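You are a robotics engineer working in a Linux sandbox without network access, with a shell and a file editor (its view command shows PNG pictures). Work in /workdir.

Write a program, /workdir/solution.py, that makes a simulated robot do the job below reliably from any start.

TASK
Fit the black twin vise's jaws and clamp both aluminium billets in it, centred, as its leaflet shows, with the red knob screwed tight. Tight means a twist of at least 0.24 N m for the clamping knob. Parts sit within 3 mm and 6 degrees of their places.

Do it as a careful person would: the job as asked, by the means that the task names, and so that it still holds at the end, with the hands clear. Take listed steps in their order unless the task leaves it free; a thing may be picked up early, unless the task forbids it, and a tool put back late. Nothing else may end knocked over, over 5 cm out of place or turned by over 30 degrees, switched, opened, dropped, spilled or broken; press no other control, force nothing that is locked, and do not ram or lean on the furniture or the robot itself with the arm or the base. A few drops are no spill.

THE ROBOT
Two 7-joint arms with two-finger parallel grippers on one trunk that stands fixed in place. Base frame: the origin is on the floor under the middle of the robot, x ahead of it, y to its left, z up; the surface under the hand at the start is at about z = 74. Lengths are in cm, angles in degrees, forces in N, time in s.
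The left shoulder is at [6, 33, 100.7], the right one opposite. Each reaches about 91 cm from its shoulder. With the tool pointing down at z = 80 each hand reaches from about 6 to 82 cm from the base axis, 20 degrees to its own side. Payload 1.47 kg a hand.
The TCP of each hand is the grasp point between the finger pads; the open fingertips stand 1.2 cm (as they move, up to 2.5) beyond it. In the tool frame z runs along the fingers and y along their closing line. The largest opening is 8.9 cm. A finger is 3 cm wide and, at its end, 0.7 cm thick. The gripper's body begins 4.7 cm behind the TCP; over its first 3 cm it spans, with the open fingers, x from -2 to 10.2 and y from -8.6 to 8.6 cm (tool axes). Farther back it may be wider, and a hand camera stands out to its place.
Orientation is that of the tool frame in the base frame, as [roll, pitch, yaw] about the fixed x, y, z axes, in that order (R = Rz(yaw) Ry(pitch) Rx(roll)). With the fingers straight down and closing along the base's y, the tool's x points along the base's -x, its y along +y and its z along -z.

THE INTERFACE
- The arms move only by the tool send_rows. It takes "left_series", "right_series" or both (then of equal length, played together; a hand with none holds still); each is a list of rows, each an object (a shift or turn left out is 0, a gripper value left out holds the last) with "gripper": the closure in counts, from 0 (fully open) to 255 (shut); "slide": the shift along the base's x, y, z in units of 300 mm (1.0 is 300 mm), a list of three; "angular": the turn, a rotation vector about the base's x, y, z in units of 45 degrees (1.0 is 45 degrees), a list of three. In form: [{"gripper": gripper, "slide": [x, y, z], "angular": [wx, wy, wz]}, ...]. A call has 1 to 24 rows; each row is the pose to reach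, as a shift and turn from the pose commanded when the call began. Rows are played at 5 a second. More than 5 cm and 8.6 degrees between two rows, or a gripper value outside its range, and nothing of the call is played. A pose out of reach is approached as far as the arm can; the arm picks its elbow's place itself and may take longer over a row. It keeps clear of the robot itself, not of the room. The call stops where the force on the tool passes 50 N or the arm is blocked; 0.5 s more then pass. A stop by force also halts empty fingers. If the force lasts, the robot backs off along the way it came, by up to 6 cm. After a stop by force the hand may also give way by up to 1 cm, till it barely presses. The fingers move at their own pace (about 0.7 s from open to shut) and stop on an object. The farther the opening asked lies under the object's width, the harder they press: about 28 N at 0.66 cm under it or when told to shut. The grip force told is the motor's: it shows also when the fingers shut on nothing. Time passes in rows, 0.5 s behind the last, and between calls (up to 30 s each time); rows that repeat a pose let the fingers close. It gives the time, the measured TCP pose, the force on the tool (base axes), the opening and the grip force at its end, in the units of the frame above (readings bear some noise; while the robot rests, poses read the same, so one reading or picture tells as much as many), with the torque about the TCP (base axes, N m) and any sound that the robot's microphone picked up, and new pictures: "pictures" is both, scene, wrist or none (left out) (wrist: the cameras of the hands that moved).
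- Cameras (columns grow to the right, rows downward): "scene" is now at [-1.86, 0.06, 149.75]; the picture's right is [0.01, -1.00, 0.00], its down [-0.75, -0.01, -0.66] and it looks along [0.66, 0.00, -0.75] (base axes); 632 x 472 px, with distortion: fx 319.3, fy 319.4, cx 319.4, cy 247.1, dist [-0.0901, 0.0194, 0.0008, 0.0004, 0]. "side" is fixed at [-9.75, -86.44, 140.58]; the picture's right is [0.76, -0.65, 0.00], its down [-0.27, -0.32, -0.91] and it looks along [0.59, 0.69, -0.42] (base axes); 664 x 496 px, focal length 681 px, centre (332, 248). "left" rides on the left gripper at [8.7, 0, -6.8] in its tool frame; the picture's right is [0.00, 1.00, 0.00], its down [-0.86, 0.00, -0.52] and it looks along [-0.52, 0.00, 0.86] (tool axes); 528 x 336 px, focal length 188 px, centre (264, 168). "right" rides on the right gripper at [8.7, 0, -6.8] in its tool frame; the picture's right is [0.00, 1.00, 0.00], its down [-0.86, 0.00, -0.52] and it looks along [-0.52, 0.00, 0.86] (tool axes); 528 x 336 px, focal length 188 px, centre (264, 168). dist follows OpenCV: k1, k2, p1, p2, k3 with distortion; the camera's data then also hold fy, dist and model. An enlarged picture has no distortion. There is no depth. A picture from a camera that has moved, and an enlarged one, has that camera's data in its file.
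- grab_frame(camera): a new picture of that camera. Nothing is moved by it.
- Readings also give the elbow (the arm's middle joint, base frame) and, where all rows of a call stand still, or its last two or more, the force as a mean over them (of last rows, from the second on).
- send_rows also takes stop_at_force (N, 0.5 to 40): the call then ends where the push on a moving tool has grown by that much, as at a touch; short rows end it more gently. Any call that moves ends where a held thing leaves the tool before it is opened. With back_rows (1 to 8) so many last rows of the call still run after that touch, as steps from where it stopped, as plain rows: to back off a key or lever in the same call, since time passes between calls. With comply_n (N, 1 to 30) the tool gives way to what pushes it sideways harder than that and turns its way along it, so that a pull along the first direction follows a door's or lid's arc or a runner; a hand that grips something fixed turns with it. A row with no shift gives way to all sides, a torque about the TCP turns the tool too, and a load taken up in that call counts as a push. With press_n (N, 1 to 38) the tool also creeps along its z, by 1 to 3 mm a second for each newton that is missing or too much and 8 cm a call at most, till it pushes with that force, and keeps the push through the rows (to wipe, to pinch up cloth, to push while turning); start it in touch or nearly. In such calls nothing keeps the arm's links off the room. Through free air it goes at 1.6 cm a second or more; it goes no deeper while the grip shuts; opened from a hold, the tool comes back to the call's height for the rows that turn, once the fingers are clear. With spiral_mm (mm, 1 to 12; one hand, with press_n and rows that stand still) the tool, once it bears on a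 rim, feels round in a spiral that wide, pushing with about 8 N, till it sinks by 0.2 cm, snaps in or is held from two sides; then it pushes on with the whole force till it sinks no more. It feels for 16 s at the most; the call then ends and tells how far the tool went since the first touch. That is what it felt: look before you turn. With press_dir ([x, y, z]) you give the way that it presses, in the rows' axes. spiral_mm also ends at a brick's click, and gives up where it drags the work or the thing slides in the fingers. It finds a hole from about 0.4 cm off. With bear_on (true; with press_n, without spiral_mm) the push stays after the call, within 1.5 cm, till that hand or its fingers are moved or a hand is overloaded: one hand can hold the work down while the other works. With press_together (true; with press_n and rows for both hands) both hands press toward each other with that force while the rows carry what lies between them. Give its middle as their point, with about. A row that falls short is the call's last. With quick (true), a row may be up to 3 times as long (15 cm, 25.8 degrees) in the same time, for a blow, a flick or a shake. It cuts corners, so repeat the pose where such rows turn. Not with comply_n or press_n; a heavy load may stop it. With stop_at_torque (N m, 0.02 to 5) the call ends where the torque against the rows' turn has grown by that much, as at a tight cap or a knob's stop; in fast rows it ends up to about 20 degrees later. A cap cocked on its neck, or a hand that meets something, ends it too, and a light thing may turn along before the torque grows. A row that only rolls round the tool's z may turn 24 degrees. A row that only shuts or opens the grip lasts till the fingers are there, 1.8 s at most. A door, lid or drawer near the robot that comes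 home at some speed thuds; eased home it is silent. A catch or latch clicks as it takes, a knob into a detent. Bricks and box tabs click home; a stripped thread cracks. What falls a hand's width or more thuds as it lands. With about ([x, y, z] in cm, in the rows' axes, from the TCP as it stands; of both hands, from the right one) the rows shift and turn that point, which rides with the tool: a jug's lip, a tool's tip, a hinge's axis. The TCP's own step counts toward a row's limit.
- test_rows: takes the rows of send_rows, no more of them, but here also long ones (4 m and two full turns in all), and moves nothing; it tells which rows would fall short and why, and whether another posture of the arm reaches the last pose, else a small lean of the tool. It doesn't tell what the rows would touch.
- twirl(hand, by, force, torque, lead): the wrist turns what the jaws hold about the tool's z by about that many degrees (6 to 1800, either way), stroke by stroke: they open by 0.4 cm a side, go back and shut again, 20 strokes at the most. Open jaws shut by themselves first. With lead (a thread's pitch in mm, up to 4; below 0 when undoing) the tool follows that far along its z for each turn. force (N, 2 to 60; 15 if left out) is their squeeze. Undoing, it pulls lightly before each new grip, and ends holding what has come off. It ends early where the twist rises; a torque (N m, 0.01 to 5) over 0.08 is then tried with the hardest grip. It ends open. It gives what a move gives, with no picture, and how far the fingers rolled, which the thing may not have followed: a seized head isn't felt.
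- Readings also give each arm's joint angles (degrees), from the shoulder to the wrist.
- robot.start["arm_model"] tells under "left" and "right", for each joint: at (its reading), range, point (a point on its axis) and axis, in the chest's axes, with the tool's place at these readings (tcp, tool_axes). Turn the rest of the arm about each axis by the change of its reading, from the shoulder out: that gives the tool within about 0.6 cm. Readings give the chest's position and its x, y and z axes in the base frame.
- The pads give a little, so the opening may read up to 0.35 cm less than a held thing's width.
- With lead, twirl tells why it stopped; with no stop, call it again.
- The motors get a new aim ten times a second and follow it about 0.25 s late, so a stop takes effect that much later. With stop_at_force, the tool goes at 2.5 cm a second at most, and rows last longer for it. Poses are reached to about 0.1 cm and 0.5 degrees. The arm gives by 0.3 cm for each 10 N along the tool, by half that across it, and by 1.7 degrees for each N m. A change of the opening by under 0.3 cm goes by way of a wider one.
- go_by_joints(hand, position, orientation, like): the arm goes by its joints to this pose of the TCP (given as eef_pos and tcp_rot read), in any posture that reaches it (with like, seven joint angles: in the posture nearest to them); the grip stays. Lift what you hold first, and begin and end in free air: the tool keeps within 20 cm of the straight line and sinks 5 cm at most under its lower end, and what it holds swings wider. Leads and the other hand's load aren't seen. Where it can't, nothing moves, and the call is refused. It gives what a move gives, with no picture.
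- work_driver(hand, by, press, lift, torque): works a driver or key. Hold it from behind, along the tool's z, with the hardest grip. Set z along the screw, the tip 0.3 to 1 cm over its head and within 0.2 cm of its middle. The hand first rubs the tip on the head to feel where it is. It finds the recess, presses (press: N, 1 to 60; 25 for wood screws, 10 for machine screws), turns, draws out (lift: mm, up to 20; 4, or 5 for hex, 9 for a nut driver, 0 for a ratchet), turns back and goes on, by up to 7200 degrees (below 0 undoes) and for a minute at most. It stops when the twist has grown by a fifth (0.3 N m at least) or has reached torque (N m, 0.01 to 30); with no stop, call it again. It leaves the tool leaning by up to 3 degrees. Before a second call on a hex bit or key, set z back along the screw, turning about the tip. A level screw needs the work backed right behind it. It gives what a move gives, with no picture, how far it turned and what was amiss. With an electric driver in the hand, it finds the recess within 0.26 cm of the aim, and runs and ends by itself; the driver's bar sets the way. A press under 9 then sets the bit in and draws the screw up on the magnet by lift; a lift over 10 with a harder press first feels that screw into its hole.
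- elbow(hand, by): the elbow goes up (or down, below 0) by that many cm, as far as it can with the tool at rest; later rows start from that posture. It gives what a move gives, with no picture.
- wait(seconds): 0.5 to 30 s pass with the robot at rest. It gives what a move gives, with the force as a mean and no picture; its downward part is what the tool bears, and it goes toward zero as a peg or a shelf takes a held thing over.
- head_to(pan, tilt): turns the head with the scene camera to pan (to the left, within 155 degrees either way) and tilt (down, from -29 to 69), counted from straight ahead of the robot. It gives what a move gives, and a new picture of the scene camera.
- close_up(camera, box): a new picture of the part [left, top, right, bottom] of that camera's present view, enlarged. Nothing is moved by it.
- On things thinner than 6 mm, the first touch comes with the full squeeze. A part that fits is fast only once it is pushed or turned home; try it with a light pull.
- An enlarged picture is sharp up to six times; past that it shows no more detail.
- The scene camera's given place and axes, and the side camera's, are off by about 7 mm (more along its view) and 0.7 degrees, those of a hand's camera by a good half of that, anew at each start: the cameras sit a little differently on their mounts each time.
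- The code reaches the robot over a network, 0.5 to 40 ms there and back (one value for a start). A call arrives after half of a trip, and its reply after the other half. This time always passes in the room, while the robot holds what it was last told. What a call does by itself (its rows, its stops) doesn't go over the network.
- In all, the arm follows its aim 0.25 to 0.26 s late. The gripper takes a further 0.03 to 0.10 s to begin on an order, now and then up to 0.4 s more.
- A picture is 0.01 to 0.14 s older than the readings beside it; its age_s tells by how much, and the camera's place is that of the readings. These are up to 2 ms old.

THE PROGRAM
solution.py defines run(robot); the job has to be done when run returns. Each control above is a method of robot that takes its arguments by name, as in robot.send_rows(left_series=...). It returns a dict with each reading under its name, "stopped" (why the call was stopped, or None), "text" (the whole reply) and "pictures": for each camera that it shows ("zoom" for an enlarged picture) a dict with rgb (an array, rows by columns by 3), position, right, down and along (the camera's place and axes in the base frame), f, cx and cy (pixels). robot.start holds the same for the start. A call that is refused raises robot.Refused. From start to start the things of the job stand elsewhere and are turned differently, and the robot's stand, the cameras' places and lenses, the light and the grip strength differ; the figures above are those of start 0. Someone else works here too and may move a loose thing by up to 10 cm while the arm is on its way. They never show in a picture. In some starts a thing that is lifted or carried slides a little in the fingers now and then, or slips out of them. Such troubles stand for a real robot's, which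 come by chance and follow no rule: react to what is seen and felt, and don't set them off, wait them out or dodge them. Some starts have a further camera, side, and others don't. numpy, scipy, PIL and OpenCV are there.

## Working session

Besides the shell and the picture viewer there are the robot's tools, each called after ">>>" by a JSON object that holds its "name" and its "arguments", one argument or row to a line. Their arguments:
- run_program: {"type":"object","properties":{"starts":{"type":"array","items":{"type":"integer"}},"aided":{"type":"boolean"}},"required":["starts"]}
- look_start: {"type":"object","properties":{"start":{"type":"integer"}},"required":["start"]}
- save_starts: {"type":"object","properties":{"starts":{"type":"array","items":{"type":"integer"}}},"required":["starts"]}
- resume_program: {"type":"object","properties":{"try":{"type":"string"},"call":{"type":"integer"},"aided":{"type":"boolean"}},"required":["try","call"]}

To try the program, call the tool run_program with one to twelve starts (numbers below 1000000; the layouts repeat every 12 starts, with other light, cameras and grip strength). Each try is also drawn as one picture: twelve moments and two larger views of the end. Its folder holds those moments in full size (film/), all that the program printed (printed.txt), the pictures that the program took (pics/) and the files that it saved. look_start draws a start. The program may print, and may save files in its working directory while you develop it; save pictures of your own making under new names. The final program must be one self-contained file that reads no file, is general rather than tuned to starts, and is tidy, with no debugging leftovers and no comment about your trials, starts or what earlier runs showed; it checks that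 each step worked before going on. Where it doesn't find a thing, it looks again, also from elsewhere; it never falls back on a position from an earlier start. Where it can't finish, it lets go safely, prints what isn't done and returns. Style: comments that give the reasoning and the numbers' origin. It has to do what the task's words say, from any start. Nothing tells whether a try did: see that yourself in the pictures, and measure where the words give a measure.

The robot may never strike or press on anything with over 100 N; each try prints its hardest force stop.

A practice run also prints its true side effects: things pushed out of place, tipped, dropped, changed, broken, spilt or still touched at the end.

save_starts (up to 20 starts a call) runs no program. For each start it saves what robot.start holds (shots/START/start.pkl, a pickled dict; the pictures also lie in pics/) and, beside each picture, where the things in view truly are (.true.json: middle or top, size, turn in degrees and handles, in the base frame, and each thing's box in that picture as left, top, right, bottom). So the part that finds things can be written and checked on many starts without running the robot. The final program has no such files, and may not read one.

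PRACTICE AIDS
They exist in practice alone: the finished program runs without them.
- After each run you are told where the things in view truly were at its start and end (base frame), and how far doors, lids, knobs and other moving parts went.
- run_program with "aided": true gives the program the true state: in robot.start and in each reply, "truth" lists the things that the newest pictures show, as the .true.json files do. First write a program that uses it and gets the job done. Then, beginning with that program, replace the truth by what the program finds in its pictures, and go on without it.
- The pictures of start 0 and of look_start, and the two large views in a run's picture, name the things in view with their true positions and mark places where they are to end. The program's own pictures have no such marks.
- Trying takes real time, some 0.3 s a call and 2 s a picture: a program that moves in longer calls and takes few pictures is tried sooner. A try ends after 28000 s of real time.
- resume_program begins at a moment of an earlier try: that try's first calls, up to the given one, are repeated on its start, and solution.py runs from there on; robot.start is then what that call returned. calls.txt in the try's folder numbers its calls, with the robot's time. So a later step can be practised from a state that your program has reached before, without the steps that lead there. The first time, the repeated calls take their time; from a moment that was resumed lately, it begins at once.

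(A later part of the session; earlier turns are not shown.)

```bash
cd /workdir && cat src/10_geometry.py src/20_shapes.py src/30_vision.py
```

```text
from copy import copy
from itertools import product

import cv2
import numpy as np
from numpy.linalg import inv, norm
from scipy import ndimage
from scipy.optimize import least_squares
from scipy.spatial import ConvexHull, cKDTree
from scipy.spatial.transform import Rotation


class Setback(Exception):
    """A step did not work; it may after another look."""


class GiveUp(Exception):
    """The job cannot go on."""


# ---------------------------------------------------------------------------
# Poses: 4 x 4 matrices, in cm; angles in degrees
# ---------------------------------------------------------------------------

UP = np.array([0.0, 0.0, 1.0])


def turn(vector):
    return cv2.Rodrigues(np.radians(np.asarray(vector, float)))[0]


def frame(place=(0, 0, 0), axes=np.eye(3)):
    pose = np.eye(4)
    pose[:3, :3], pose[:3, 3] = axes, place
    return pose


def level(x=0.0, y=0.0, z=0.0, yaw=0.0):
    return frame((x, y, z), turn(UP * yaw))


def about(point, vector):
    return frame(point, turn(vector)) @ frame(-point)


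def swing(start, end):
    """The shortest turn that takes one unit vector onto another."""
    axis = np.cross(start, end) + (0, 1e-9, 0)
    return axis / norm(axis) * np.degrees(np.arctan2(norm(axis), start @ end))


def raised(pose, height):
    return level(z=height) @ pose


def apply(pose, points):
    return np.asarray(points) @ pose[:3, :3].T + pose[:3, 3]


def nudged(pose, step, axes=np.eye(3)):
    """The pose shifted by step[:3] and turned in place by step[3:], both in these axes."""
    return frame(pose[:3, 3] + axes @ step[:3], turn(axes @ step[3:]) @ pose[:3, :3])


def offset(start, end):
    """The step that nudges start onto end."""
    spin = Rotation.from_matrix(end[:3, :3] @ start[:3, :3].T).as_rotvec(degrees=True)
    return np.r_[end[:3, 3] - start[:3, 3], spin]


def bearing(vector):
    return np.degrees(np.arctan2(vector[1], vector[0]))


def slant(vector):
    """The angle of a unit vector from straight up."""
    return np.degrees(np.arccos(np.clip(vector[2], -1, 1)))


def wrap(angle):
    return (angle + 180) % 360 - 180


def span(reach, step):
    count = round(reach / step)
    return np.arange(-count, count + 1) * step


def grid(*ticks):
    return np.stack(np.meshgrid(*ticks, indexing="ij"), -1).astype(float)
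# ---------------------------------------------------------------------------
# The kit. All sizes were measured in close-ups from the hand cameras.
# ---------------------------------------------------------------------------

class Shape:
    """A rigid thing: the edges that show in pictures, and the convex lumps it is made of."""

    def __init__(self, name):
        self.name = name
        self.edges = np.zeros((0, 2, 3))  # short pieces, each matched on its own
        self.hulls, self.lumps = [], []   # a lump is kept as its bounding planes
        self.corners = np.zeros((0, 3))

    def line(self, start, end, piece=0.7):
        points = np.linspace(start, end, max(round(norm(np.subtract(end, start)) / piece), 1) + 1)
        self.edges = np.r_[self.edges, np.stack([points[:-1], points[1:]], 1)]

    def loop(self, points, piece=0.7):
        for start, end in zip(points, np.roll(points, -1, 0)):
            self.line(start, end, piece)

    def lump(self, *rings):
        self.hulls.append(ConvexHull(np.concatenate(rings)))
        self.lumps.append(np.unique(self.hulls[-1].equations.round(6), axis=0))
        self.corners = np.r_[self.corners, self.hulls[-1].points]

    @property
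    def middle(self):
        return (self.corners.max(0) + self.corners.min(0)) / 2

    def lumps_at(self, pose):
        return [planes @ inv(pose) for planes in self.lumps]

    def skin(self, spacing):
        """Points all over the surface."""
        points = [self.corners]
        for hull in self.hulls:
            for a, b, c in hull.points[hull.simplices]:
                ticks = np.linspace(0, 1, int(2 * max(norm(b - a), norm(c - a)) / spacing) + 2)
                shares = grid(ticks, ticks).reshape(-1, 2)
                points.append(a + shares[shares.sum(1) < 1.0001] @ [b - a, c - a])
        points = np.concatenate(points)
        return points[np.unique((points / spacing).round(), axis=0, return_index=True)[1]]


def circle(x, y, z, radius, count=12):
    """A polygon whose sides run along this circle on average."""
    angles = np.arange(count) * 2 * np.pi / count
    radius /= np.cos(np.pi / count) ** (2 / 3)
    return np.c_[x + radius * np.cos(angles), y + radius * np.sin(angles), np.full(count, z)]


def oblong(x, y, z):
    return np.array([[-x, -y, z], [x, -y, z], [x, y, z], [-x, y, z]], float)


def block(*ranges):
    return grid(*ranges).reshape(-1, 3)


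def widened(points, margin):
    return (points[:, None] + block(*[(-margin, margin)] * 3)).reshape(-1, 3)


def bar(name, length, outline, pieces, holes=()):
    """A part with one (x, z) outline all along y; its origin is under the middle of its top."""
    shape = Shape(name)
    near, far = (np.insert(np.array(outline, float), 1, y, axis=1) for y in (-length / 2, length / 2))
    shape.loop(near)
    shape.loop(far)
    for start, end in zip(near, far):
        shape.line(start, end)
    for piece in pieces:
        shape.lump(near[piece], far[piece])
    for (x, y, radius), z in product(holes, (0, near[:, 2].max())):
        shape.loop(circle(x, y, z, radius, 10))
    return shape


def knob_shape():
    shape = Shape("clamping knob")
    for z, radius, count in ((3.7, 0.43, 10), (3.62, 1.77, 20), (2.15, 1.8, 20), (0.3, 1.25, 12)):
        shape.loop(circle(0, 0, z, radius, count))
    for low, high, radius in ((2.15, 3.7, 1.75), (0.3, 2.2, 0.8), (0, 0.3, 1.24)):
        shape.lump(circle(0, 0, low, radius, 20), circle(0, 0, high, radius, 20))
    return shape


def vise_shape():
    """The origin is the middle of the bed, x runs along it."""
    shape = Shape("vise")
    shape.loop(oblong(11, 4.2, 0), 1.0)
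    shape.lump(oblong(11, 4.2, 0), oblong(11, 4.2, -4.4))
    half = np.array([(10.4, -5.55), (12.69, -2.95), (12.69, 2.95), (10.4, 5.55)])
    flange = np.insert(np.r_[half, -half], 2, -4.4, axis=1)
    shape.loop(flange, 3.0)
    shape.lump(flange, flange * [1, 1, 0] - UP * BED_HEIGHT)
    # The rim of the pocket that takes the sliding jaws.
    shape.loop(oblong(3.96, 4.2, 0.45), 1.0)
    shape.loop(oblong(3.46, 3.56, 0.45), 1.0)
    for side in (-1, 1):
        shape.lump(block((-3.96, 3.96), (3.56 * side, 4.2 * side), (0, 0.45)))
        shape.lump(block((3.46 * side, 3.96 * side), (-4.2, 4.2), (0, 0.45)))
    # Dowel pins, stud and the collar at the stud's foot.
    for x, y, top in [(x, y, PIN_TOP) for x in (-9.1, 9.1) for y in (-2, 2)] + [(0, 0, STUD_TOP)]:
        shape.loop(circle(x, y, top - 0.12, 0.4))
        shape.lump(circle(x, y, 0, 0.39), circle(x, y, top - 0.12, 0.39), circle(x, y, top, 0.27))
    shape.loop(circle(0, 0, 0.29, 0.7))
    return shape


BED_HEIGHT, PIN_TOP, STUD_TOP = 6.0, 1.48, 4.42
VISE = vise_shape()
# A jaw is a body with a ledge toward +x. The seam between the two tells its underside from its top.
JAW_PIECES = [[0, 1, 5, 6], [1, 2, 3, 4]]
FIXED = bar("fixed jaw", 7, [(-1.5, 0), (1.5, 0), (2.05, 0), (2.05, 1.4), (1.5, 1.4), (1.5, 2.2), (-1.5, 2.2)],
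            JAW_PIECES, holes=[(-0.1, -2, 0.43), (-0.1, 2, 0.43)])
SLIDING = bar("sliding jaw", 7, [(-1.3, 0), (0.74, 0), (1.2, 0), (1.2, 1.4), (0.74, 1.4), (0.74, 2.2), (-0.74, 2.2)],
              JAW_PIECES)
BILLET = bar("aluminium billet", 7, [(-2.25, 0), (2.25, 0), (2.25, 3.5), (-2.25, 3.5)], [[0, 1, 2, 3]])
WEDGE = bar("brass wedge", 5, [(-0.9, 0), (0.9, 0), (1.4, 2.05), (1.4, 3.2), (-1.4, 3.2), (-1.4, 2.05)],
            [[0, 1, 2, 3, 4, 5]], holes=[(0, 0, 0.47)])
KNOB = knob_shape()
SAME_AFTER = {FIXED: 360, SLIDING: 360, BILLET: 180, WEDGE: 180, KNOB: 15}  # degrees about z
# The turns about y at which a part lies firmly on a face, and from how far off it settles on that face:
# two thirds of the angle at which it would topple.
RESTS = {FIXED: {0: 35, -90: 20, 127: 8, 180: 30}, SLIDING: {0: 33, -104: 26, 127: 10, 180: 20},
         BILLET: {0: 33, 90: 24}, WEDGE: {0: 18, 76: 30, 180: 28}, KNOB: {0: 18, 76: 30, 180: 30}}


def twins(shape):
    """The moves, in its own frame, that leave a part as it was."""
    moves = [level(yaw=yaw) for yaw in range(0, 360, SAME_AFTER[shape])]
    if shape is BILLET:
        moves += [move @ about(shape.middle, (0, 180, 0)) for move in moves]
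    return moves


def mismatch(shape, pose, other):
    """The step from a part's pose to the nearest twin of another, in the part's axes."""
    steps = [offset(np.eye(4), inv(pose) @ other @ twin) for twin in twins(shape)]
    return min(steps, key=norm) * [1, 1, 1, 1, 1, shape is not KNOB]


def upright(shape, pose):
    return any(slant((pose @ twin)[:, 2]) < 12 for twin in twins(shape))


def rolled(shape, angle):
    """The part turned about its y axis, with its middle over the origin and its lowest edge at z = 0."""
    pose = frame(axes=turn((0, angle, 0))) @ frame(-shape.middle)
    return raised(pose, -apply(pose, shape.corners)[:, 2].min())


class Seat:
    """A part's place in the vise, and the way in.

    The part is let down, and then moved on by finish (its own axes) to end at pose. It meets its first
    guide entry cm above where it is let down, and is past that guide if it bears less than proud above.
    """

    def __init__(self, shape, pose, entry, proud, finish=(0, 0, 0)):
        self.shape, self.pose, self.entry, self.proud = shape, pose, entry, proud
        self.finish, self.depth = np.array(finish, float), entry - finish[2]

    def has(self, miss):
        """Whether a part with this mismatch is in place; a little stricter than the task's 3 mm, 6 degrees."""
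        return (np.abs(miss) < (0.27, 0.22, max(self.proud, 0.28), 3, 5.5, 5)).all()

    def guides(self, miss):
        """Whether a part with this mismatch is down in the guides, wherever along the jaws."""
        limits = (0.45, 3 if self.shape is BILLET else 0.3, self.proud - self.finish[2], 3, 5.5, 5)
        return (np.abs(miss) < limits).all()


def both_ends(shape, pose, *way_in):
    return [Seat(shape, level(yaw=yaw) @ pose, *way_in) for yaw in (0, 180)]


# The leaflet's steps. The fixed jaws go over the pins. The sliding jaws go inside the rim, and are then
# pushed back to the collar, to leave the billets room between the jaws' lips. The wedge need not go all the
# way: the knob drives it home. The knob's thread takes 0.26 under the stud's top; six turns make it tight.
STEPS = [both_ends(FIXED, level(x=-9.0), PIN_TOP, 0.25),
         both_ends(SLIDING, level(x=2.0), 0.45, 0.16, (-0.16, 0, 0)),
         both_ends(BILLET, level(x=5.13, z=1.4), 0.8, 0.25),
         [Seat(WEDGE, level(z=0.5), STUD_TOP, 0.5)],
         [Seat(KNOB, level(z=3.4), 0.26, 0.16, (0, 0, -0.76))]]
# ---------------------------------------------------------------------------
# Measuring: a shape's edges are laid onto the edges in pictures
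# ---------------------------------------------------------------------------

class View:
    """A picture without distortion, where its camera was, and the lumps of the fingers before it."""

    def __init__(self, rgb, focal, centre, pose, fingers=()):
        self.rgb, self.focal, self.pose, self.fingers = rgb, focal, pose, fingers
        self.centre = np.array(centre) - 0.5  # counted from the first pixel's middle
        self.size = np.array(rgb.shape[1::-1])
        self.smooth = cv2.blur(rgb, (3, 3))
        # Square roots give the black parts' edges about the weight of the bright ones'.
        self.tones = cv2.GaussianBlur(np.sqrt((rgb + np.float32(10)) * 400), (0, 0), 0.8)

    def pixels(self, points):
        local = apply(inv(self.pose), points)
        return local[..., :2] / np.maximum(local[..., 2:], 0.01) * self.focal + self.centre

    def shows(self, pixels):
        return ((pixels > 3) & (pixels < self.size - 4)).all(-1)

    def scale(self, pose):
        """Pixels per cm at this pose."""
        return self.focal / max((inv(self.pose) @ pose)[2, 3], 5.0)

    def box(self, points, margin):
        """The corners of the part of the picture that holds the points, at least 40 pixels across."""
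        pixels = self.pixels(points)
        low = np.clip(pixels.min(0) - margin, 0, self.size - 40).astype(int)
        return low, np.clip(pixels.max(0) + margin, low + 40, self.size).astype(int)

    def cut(self, points, margin):
        low, high = self.box(points, margin)
        return View(self.rgb[low[1]:high[1], low[0]:high[0]], self.focal, self.centre + 0.5 - low,
                    self.pose, self.fingers)


def sample(image, pixels):
    table = pixels.reshape(len(pixels), -1, 2).astype(np.float32)
    values = cv2.remap(image, table, None, cv2.INTER_LINEAR, borderMode=cv2.BORDER_REPLICATE)
    return values.reshape(pixels.shape[:-1] + image.shape[2:])


def hidden(points, eye, lumps):
    """Which of the points have one of the lumps between them and the eye."""
    covered = np.zeros(len(points), bool)
    for planes in lumps:
        height = points @ planes[:, :3].T + planes[:, 3] + 0.03  # a lump's own edges stay outside it
        climb = (eye - points) @ planes[:, :3].T
        climb[np.abs(climb) < 1e-9] = 1e-9
        cut = -height / climb
        enter = np.where(climb < 0, cut, 0).max(1, initial=0)
        leave = np.where(climb > 0, cut, 1).min(1, initial=1)
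        covered |= enter < leave
    return covered


def edges_in_sight(view, shape, pose, cover):
    """The edge pieces that the view shows: their middles (shape's frame), runs and normals (pixels)."""
    edges = apply(pose, shape.edges)
    ends = view.pixels(edges)
    runs = ends[:, 1] - ends[:, 0]
    seen = view.shows(ends.mean(1)) & (norm(runs, axis=1) > 1)
    seen &= ~hidden(edges.mean(1), view.pose[:3, 3], [*shape.lumps_at(pose), *cover, *view.fingers])
    runs = runs[seen]
    return shape.edges[seen].mean(1), runs, runs[:, ::-1] * [1, -1] / norm(runs, axis=1, keepdims=True)


def edge_field(view, blur):
    """The direction of the picture's edges, spread over blur pixels."""
    tones = cv2.GaussianBlur(view.tones, (0, 0), max(blur, 0.5))
    across, down = (cv2.Sobel(tones, cv2.CV_32F, *way, scale=max(blur, 1) / 8) for way in ((1, 0), (0, 1)))
    # The gradient's doubled angle ignores which side is the brighter; its length levels off at 1.
    xx, yy, xy = (across ** 2).sum(2), (down ** 2).sum(2), (across * down).sum(2)
    return np.dstack([xx - yy, 2 * xy]) / (xx + yy + 25)[..., None]


def agreement(view, field, shape, pose, shifts, cover=()):
    """For each shift of the pose and each edge piece in sight: how well the field agrees, 0 to 1."""
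    points, _, normals = edges_in_sight(view, shape, pose, cover)
    if not len(points):
        return np.zeros((len(shifts), 0))
    wanted = np.c_[normals[:, 0] ** 2 - normals[:, 1] ** 2, 2 * normals.prod(1)]
    return np.maximum((sample(field, view.pixels(apply(pose, points) + shifts[:, None])) * wanted).sum(2), 0)


def search(views, shape, poses, shifts, blur, cover=()):
    """Of all these poses, each moved by all these shifts, the one whose edges agree best within blur cm."""
    corners = np.concatenate([apply(pose, shape.corners) for pose in poses])
    scores = np.zeros((len(poses), len(shifts)))
    for view in views:
        scale = view.scale(poses[0])
        view = view.cut(corners, 10 + 1.5 * scale * np.abs(shifts).max())
        field = edge_field(view, blur * scale)
        scores += [agreement(view, field, shape, pose, shifts, cover).sum(1) for pose in poses]
    pose, shift = np.unravel_index(scores.argmax(), scores.shape)
    return frame(shifts[shift]) @ poses[pose] if scores.any() else poses[0]


def match(view, shape, pose, cover, reach):
    """For each edge piece in sight, the likeliest picture edge within reach (pixels) across it."""
    points, runs, normals = edges_in_sight(view, shape, pose, cover)
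    middles = view.pixels(apply(pose, points))
    if not len(points):
        return points, middles, normals, np.zeros(0)
    steps = span(reach + 1, 0.5)
    taps = (middles[:, None, None] + normals[:, None, None] * steps[:, None, None]
            + runs[:, None, None] * np.linspace(-0.4, 0.4, 7)[:, None])
    profile = sample(view.tones, taps).mean(2)
    slope = norm(profile[:, 2:] - profile[:, :-2], axis=2)
    before, at, after, steps = slope[:, :-2], slope[:, 1:-1], slope[:, 2:], steps[2:-2]
    merit = ((at > before) & (at >= after)) * np.sqrt(at) * np.exp(-0.85 * (steps / reach) ** 2)
    pick = np.arange(len(points)), merit.argmax(1)
    before, at, after = before[pick], at[pick], after[pick]
    shift = steps[pick[1]] + 0.25 * np.clip((before - after) / (before - 2 * at + after - 1e-6), -1, 1)
    strength = (merit[pick] > 0) * at ** 2 / (at ** 2 + 4 ** 2)  # grain gives slopes of 1 to 2
    return points, middles + normals * shift[:, None], normals, strength


class Fit:
    """The pose near guess at which the shape's edges lie on those in the views.

    play is how far the guess may be off (three shifts and three turns, in these axes), reach how far
    edges are sought at first (cm), cover the lumps of other things that may hide it. Afterwards share
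    tells what part of the edges in sight was found, and support how many pieces that is.
    """

    def __init__(self, views, shape, guess, play, reach, cover=(), axes=np.eye(3)):
        step, prior = np.zeros(6), np.diag(np.array(play, float) ** -2)
        for shrink in (1, 0.7, 0.5, 0.35, 0.25, 0.1, 0):
            reaches = [max(max(reach * shrink, 0.07) * view.scale(guess), 2.5) for view in views]
            matches = [match(view, shape, nudged(guess, step, axes), cover, within)
                       for view, within in zip(views, reaches)]

            def misses(trial):
                pose = nudged(guess, trial, axes)
                return np.concatenate([((view.pixels(apply(pose, points)) - aims) * normals).sum(1)
                                       for view, (points, aims, normals, _) in zip(views, matches)])

            strength = np.concatenate([found[3] for found in matches])
            width = np.repeat(reaches, [len(found[3]) for found in matches]) / 2
            miss = misses(step)
            slopes = np.array([misses(step + 1e-3 * way) - miss for way in np.eye(6)]).T / 1e-3
            change = np.zeros(6)
            for _ in range(6):  # reweighted, so that wrong matches drop out
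                weight = strength / (1 + ((miss + slopes @ change) / width) ** 2) ** 2
                firmness = slopes.T @ (slopes * (weight / width ** 2)[:, None]) + prior
                change = -np.linalg.solve(firmness, slopes.T @ (weight / width ** 2 * miss) + prior @ step)
            step = step + change
        self.shape, self.pose, self.spread = shape, nudged(guess, step, axes), inv(firmness)
        self.support = (strength / (1 + ((miss + slopes @ change) / width) ** 4)).sum()
        self.share = self.support / max(len(strength), 15)
```

```bash
cd /workdir && cat src/40_finding.py src/45_calibration.py src/50_relief.py src/55_lost.py
```

```text
# ---------------------------------------------------------------------------
# Finding things in the head's view
# ---------------------------------------------------------------------------

TABLE_Z = 74.0                 # as the task gives it, until the vise has been measured
WORK_X, WORK_Y = (40, 100), (-52, 52)  # the part of the table that the hands reach

# What a part's upper faces look like beside the vise's bed, which takes out the light and the camera's
# cast: logarithms of brightness, of green over red and of blue over red.
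LOOKS = {FIXED: (0.25, -0.08, -0.19), SLIDING: (0.9, -0.02, -0.09), BILLET: (1.25, -0.02, -0.12),
         WEDGE: (0.7, -0.24, -1.07), KNOB: (0.35, -1.09, -1.28)}

ON_TABLE = (1, 1, 0.03, 0.2, 0.2, 15)  # how a standing part's pose may differ from a guess


def work_area(z, step):
    return grid(np.arange(*WORK_X, step), np.arange(*WORK_Y, step), [z])[:, :, 0]


def log_colours(rgb):
    logs = np.log(rgb + np.float32(4))
    return np.stack([logs.mean(-1), logs[..., 1] - logs[..., 0], logs[..., 2] - logs[..., 0]], -1)


def colours(view, points):
    return log_colours(sample(view.smooth, view.pixels(points)))


def bed_colour(view, vise):
    return np.median(colours(view, apply(vise, block(span(10, 0.5), span(3.5, 0.5), [0]))), 0)


def likeness(shades, shape, shine=0.3):
    """0 to 1. Brightness has the widest margin: metal changes with the angle that it is seen at."""
    margin = np.array([shine, 0.08, 0.12]) + 0.12 * np.abs(LOOKS[shape]) * [0, 1, 1]
    return np.exp(-0.5 * (((shades - LOOKS[shape]) / margin) ** 2).sum(-1))


def patches(image, cells, size, count):
    """Level poses at which a patch of this size stands out in the image laid over the cells."""
    step = cells[1, 0, 0] - cells[0, 0, 0]
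    around = grid(*[span(max(size) / 2 + 2.5, step)] * 2, [0])[:, :, 0]
    yaws, answers = np.arange(0, 180, 10), []
    for yaw in yaws:
        beyond = (np.abs((around @ turn(UP * yaw))[..., :2]) - np.array(size) / 2).max(-1)
        inner, rim = beyond < 0, (beyond > 0) & (beyond < 1.2)
        answers.append(cv2.filter2D(image.astype(np.float32), -1, inner / inner.sum() - 0.8 * rim / rim.sum()))
    best, way = np.max(answers, 0), np.argmax(answers, 0)
    peaks = np.argwhere((best == ndimage.maximum_filter(best, round(3 / step))) & (best > 0.15))
    peaks = sorted(map(tuple, peaks), key=lambda cell: -best[cell])
    return [level(*cells[cell], yaws[way[cell]]) for cell in peaks[:count]]


def find_vise(view):
    """The vise is the large thing that is much darker than the table; None if no such thing fits."""
    cells = work_area(TABLE_Z + BED_HEIGHT, 0.5)
    light, seen = colours(view, cells)[..., 0], view.shows(view.pixels(cells))
    fits = []
    for guess in patches(seen & (light < np.median(light[seen]) - 0.5), cells, (23, 13), 3):
        pose = search([view], VISE, [guess @ level(yaw=yaw) for yaw in span(15, 3)],
                      block(span(6, 0.25), span(6, 0.25), [0]), 0.12)
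        fits.append(Fit([view], VISE, pose, (2, 2, 1, 0.7, 0.7, 5), 0.4))
    return max((fit for fit in fits if fit.share > 0.6), key=lambda fit: fit.support, default=None)


def top_of(shape):
    """The half sizes of a part's top, and its height."""
    height = shape.corners[:, 2].max()
    return shape.corners[shape.corners[:, 2] > height - 0.01].max(0)


def stand_fit(view, shape, guess, doubt, bed, cover):
    """Fits a part that stands within doubt (cm) of the guess, a jaw either way round."""
    fits = []
    for flip in (0, 180) if shape in (FIXED, SLIDING) and slant(guess[:, 2]) < 5 else (0,):
        poses = [about(guess[:3, 3], UP * (flip + yaw)) @ guess for yaw in span(12, 4)]
        pose = search([view], shape, poses, block(span(doubt, 0.1), span(doubt, 0.1), [0]), 0.06, cover)
        fits.append(Fit([view], shape, pose, ON_TABLE, 0.2, cover))

    def evidence(fit):
        # A far ledge and a near foot can line up alike; both jaws' ledges are of the sliding jaw's steel.
        ledge = apply(fit.pose, block([shape.corners[:, 0].max() - 0.15], span(3, 0.3), [1.4]))
        return fit.support * (1 + 0.3 * likeness(colours(view, ledge) - bed, SLIDING, 1.0).mean())

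    best = max(fits, key=evidence)
    best.others = [round(evidence(fit)) for fit in fits]  # DEV
    return best


def find_parts(view, shape, bed, table, cover):
    """What may be such a part standing on the table, each with its merit from 0 to 1."""
    x, y, height = top_of(shape)
    cells = work_area(table + height, 0.25)
    alike = likeness(colours(view, cells) - bed, shape) * view.shows(view.pixels(cells))
    top = block(span(0.6, 0.2) * x, span(0.8, 0.1) * y, [height])
    found = []
    for guess in patches(alike, cells, (2 * x, 2 * y), 8):
        fit = stand_fit(view, shape, raised(guess, -height), 1.0, bed, cover)
        spots = apply(fit.pose, top)
        spots = spots[~hidden(spots, view.pose[:3, 3], cover)]
        if len(spots) > len(top) / 4:
            fit.merit = fit.share * likeness(colours(view, spots) - bed, shape).mean()
            found.append(fit)
    return found
# ---------------------------------------------------------------------------
# Calibration: the cameras sit a little off their given places
# ---------------------------------------------------------------------------

class Calibration:
    """The vise's pose and each camera's true seat, from sightings of the vise from several sides.

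    A hand camera's carrier is the tool as it reads; the head camera's is its given pose.
    """

    MOUNT_PLAY = np.repeat([0.5, 0.5], 3)       # cm and degrees, from the task's figures
    CARRIER_PLAY = np.repeat([0.02, 0.06], 3)   # what the tool's readings miss of its pose
    EDGE_PLAY = np.array([0.01, 0.01, 0.03, 0.4, 0.4, 0.08])  # bevels and glints shift the edges

    def __init__(self, mounts):
        self.given, self.mounts = dict(mounts), dict(mounts)
        self.sightings, self.vise = [], None

    def add(self, camera, view, fit):
        lever = np.eye(6)
        carrier = view.pose @ inv(self.mounts[camera])
        lever[:3, 3:] = np.cross(np.eye(3), fit.pose[:3, 3] - carrier[:3, 3]).T * np.pi / 180
        spread = fit.spread + np.diag(self.EDGE_PLAY ** 2) + lever @ np.diag(self.CARRIER_PLAY ** 2) @ lever.T
        self.sightings.append((camera, carrier, inv(view.pose) @ fit.pose, inv(np.linalg.cholesky(spread))))

        def unpack(numbers):
            steps = numbers[4:].reshape(-1, 6)
            return level(*numbers[:4]), {name: nudged(self.given[name], step)
                                         for name, step in zip(self.given, steps)}

        def misses(numbers):
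            vise, mounts = unpack(numbers)
            return np.concatenate([weight @ offset(vise, base @ mounts[name] @ seen)
                                   for name, base, seen, weight in self.sightings]
                                  + list(numbers[4:].reshape(-1, 6) / self.MOUNT_PLAY))

        start = np.r_[fit.pose[:3, 3], bearing(fit.pose[:, 0]), np.zeros(6 * len(self.given))]
        answer = least_squares(misses, start, loss="soft_l1", f_scale=2)
        self.vise, self.mounts = unpack(answer.x)
        self.misses = np.abs(answer.fun[:6 * len(self.sightings)]).reshape(-1, 6).max(1)
# ---------------------------------------------------------------------------
# What is in the way: the height of everything on the table
# ---------------------------------------------------------------------------

CLUTTER_STEP = 0.5


def table_hues(view, bed, table):
    """The hues, beside the bed's, that cover a twentieth or more of the table near the robot."""
    cells = work_area(table, CLUTTER_STEP)
    near = view.shows(view.pixels(cells)) & (cells[..., 0] < np.mean(WORK_X))
    hues, found = (colours(view, cells) - bed)[near][:, 1:], []
    rest = hues
    while len(rest):
        tree = cKDTree(rest)
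        counts = tree.query_ball_point(rest[::20], 0.05, return_length=True)
        if counts.max() < len(hues) / 20:
            break
        found.append(np.median(rest[tree.query_ball_point(rest[::20][counts.argmax()], 0.05)], 0))
        rest = rest[norm(rest - found[-1], axis=1) > 0.12]
    return found


def bare_table(view, bed, hues):
    """Where the picture shows bare table, lit or shaded."""
    shades = log_colours(view.smooth) - bed
    bare = np.zeros(shades.shape[:2], bool)
    for hue in hues:
        bare |= (norm(shades[..., 1:] - hue, axis=-1) < 0.15) & (shades[..., 0] > -0.1)
    return cv2.morphologyEx(bare.astype(np.float32), cv2.MORPH_OPEN, np.ones((3, 3)))


def carve_clutter(views, masks, table, known):
    """How high other things than the known may stand: up to where a view looks past them at the table."""
    cells = work_area(table, CLUTTER_STEP)
    heights = np.zeros(cells.shape[:2], np.float32)
    taken = Relief(table, heights, known).lack(cells[:, :, None], 0.9) < 0.1
    for height in np.arange(0.5, 27):  # the leaflet, the tallest thing, is 27 cm high
        for view, mask in zip(views, masks):
            pixels = view.pixels(cells[taken] + UP * height)
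            spots = np.clip(pixels.round(), 0, view.size - 1).astype(int)
            taken[taken] = ~(view.shows(pixels) & (mask[spots[:, 1], spots[:, 0]] > 0))
        heights[taken] = height + 1
    # Specks are grain; gaps come from glints and print in the table's colour.
    heights = ndimage.grey_closing(heights * ndimage.binary_opening(heights > 0, np.ones((3, 3))), 9)
    # No view gets past the leaflets, but they lean back from their feet by 1 in 2.
    for before, row in zip(heights, heights[1:]):
        row[row > 20] = np.minimum(row, np.maximum(before, 3) + 2 * CLUTTER_STEP)[row > 20]
    return heights


class Relief:
    """A height map of the clutter and of things with known shapes, given as (shape, pose)."""

    STEP = 0.1
    CORNER = np.array([WORK_X[0], WORK_Y[0]]) - (CLUTTER_STEP - STEP) / 2

    def __init__(self, table, clutter, things):
        fine = round(CLUTTER_STEP / self.STEP)
        self.heights = (table + np.kron(clutter, np.ones((fine, fine)))).astype(np.float32)
        self.grown = {}
        for shape, pose in things:
            for hull, planes in zip(shape.hulls, shape.lumps_at(pose)):
                self.stamp(apply(pose, hull.points), planes)

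    def cells(self, points):
        return tuple(np.clip((points[..., k] - float(self.CORNER[k])) / self.STEP + 0.5, 0,
                             self.heights.shape[k] - 1).astype(np.int32) for k in (0, 1))

    def stamp(self, corners, planes):
        rows, columns = (np.arange(ticks.min(), ticks.max() + 1) for ticks in self.cells(corners))
        places = self.CORNER + self.STEP * grid(rows, columns)
        rise = np.where(np.abs(planes[:, 2]) < 1e-6, 1e-6, planes[:, 2])
        cuts = -(places @ planes[:, :2].T + planes[:, 3]) / rise
        top, bottom = cuts[..., rise > 0].min(-1), cuts[..., rise < 0].max(-1)
        patch = np.ix_(rows, columns)
        self.heights[patch] = np.where(top > bottom, np.maximum(top, self.heights[patch]), self.heights[patch])

    def lack(self, points, margin):
        """How far each set of points is under the top of something within margin of it."""
        if margin not in self.grown:
            disc = norm(grid(*[span(margin, self.STEP)] * 2), axis=-1) < margin + self.STEP / 2
            self.grown[margin] = cv2.dilate(self.heights, disc.astype(np.uint8))
        return (self.grown[margin][self.cells(points)] - points[..., 2]).max(-1)

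    def room(self, points, table):
        """The distance from each point to the nearest thing, or to the rim of the work area."""
        bare = np.pad(self.heights[1:-1, 1:-1] < table + 0.2, 1).astype(np.uint8)
        return self.STEP * cv2.distanceTransform(bare, cv2.DIST_L2, 5)[self.cells(points)]
# ---------------------------------------------------------------------------
# Finding a part that has fallen or is hidden: it may lie anywhere, on any side
# ---------------------------------------------------------------------------

def newcomers(before, now, bare, parts, relief):
    """Places where the head sees something new that is neither table nor one of these parts, largest first."""
    unexplained = 1 - bare
    for shape, pose in parts:
        outline = cv2.convexHull(now.pixels(widened(apply(pose, shape.corners), 0.4)).astype(np.int32))
        cv2.fillConvexPoly(unexplained, outline, 0)
    cells = work_area(0, 0.25)
    cells[..., 2] = relief.heights[relief.cells(cells)] + 2  # about where a lying part's top is
    change = norm(sample(now.tones, now.pixels(cells)) - sample(before.tones, before.pixels(cells)), axis=-1)
    # Grain changes the tones by under 5.
    amount = ndimage.gaussian_filter((change > 25) * sample(unexplained, now.pixels(cells)), 6)
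    peaks = (amount == ndimage.maximum_filter(amount, 25)) & (amount > 0.1)
    return list(cells[peaks][np.argsort(-amount[peaks])[:5]])


def attitudes(shape, step=15):
    """Turns of a part about its middle, all round and step degrees apart."""
    counts = np.arange(int(41253 / step ** 2)) + 0.5  # a sphere has 41253 square degrees
    heights, angles = 1 - 2 * counts / len(counts), counts * np.pi * (3 - np.sqrt(5))  # a sunflower spiral
    spiral = np.c_[np.sqrt(1 - heights ** 2)[:, None] * np.c_[np.cos(angles), np.sin(angles)], heights]
    taken = np.zeros((0, 3))
    for down in [-rolled(shape, rest)[2, :3] for rest in RESTS[shape]] + list(spiral):
        if (taken @ down < np.cos(np.radians(0.6 * step))).all():
            taken = np.r_[taken, [twin[:3, :3] @ down for twin in twins(shape)]]
            for yaw in range(0, 360, step):
                yield level(yaw=yaw) @ frame(axes=turn(swing(down, -UP))) @ frame(-shape.middle)


def lying_poses(views, shape, place, relief):
    """Poses in which the part could lie on the relief near the place, those that fit the views best first."""
    fields = [edge_field(view, 0.15 * view.scale(frame(place))) for view in views]
    skin, sides = shape.skin(0.6), circle(0, 0, 0, 1, 8)
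    places = block(span(3.5, 0.25), span(3.5, 0.25), [0])
    found = []
    for attitude in attitudes(shape):
        pose, arms = frame(place) @ attitude, apply(attitude, skin)
        points = (place + arms).astype(np.float32) + places[:, None].astype(np.float32)
        gaps = points[..., 2] - relief.heights[relief.cells(points)]
        drops = gaps.min(1, keepdims=True)
        # It must nearly touch on all sides of its middle; half a step's tilt lifts one end by 0.7 cm.
        borne = ((gaps < drops + 0.7) @ (arms @ sides.T > 0).astype(np.float32)).all(1)
        if borne.any():
            shifts = (places - drops * UP)[borne]
            # Edges that lie anywhere agree by about a third.
            scores = sum((agreement(view, field, shape, pose, shifts) - 0.33).sum(1)
                         for view, field in zip(views, fields))
            found.append((scores.max(), frame(shifts[scores.argmax()]) @ pose))
    return [pose for _, pose in sorted(found, key=lambda entry: -entry[0])]


def best_fit(views, shape, guesses, cover):
    """Of the fits from these guesses, the one that explains most of the views."""
    strengths = [norm(edge_field(view, 0), axis=2) for view in views]

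    def settle(guess):
        for reach in (0.4, 0.15):
            fit = Fit(views, shape, guess, np.repeat([0.5, 10], 3), reach, cover)
            guess = fit.pose
        return fit

    def evidence(fit):
        # Drawing the edges makes each picture edge count once: a jaw taken the wrong way up has as many
        # edges matched as the right way up, but two of them on one.
        total = 0
        for view, strength in zip(views, strengths):
            points, runs, _ = edges_in_sight(view, shape, fit.pose, cover)
            ends = view.pixels(apply(fit.pose, points))[:, None] + runs[:, None] * [[-0.5], [0.5]]
            drawn = cv2.polylines(np.zeros(strength.shape, np.uint8), ends.round().astype(np.int32), False, 1, 3)
            total += (strength[drawn > 0] - 0.2).sum()
        return total * fit.share

    return max(map(settle, guesses), key=evidence)
```

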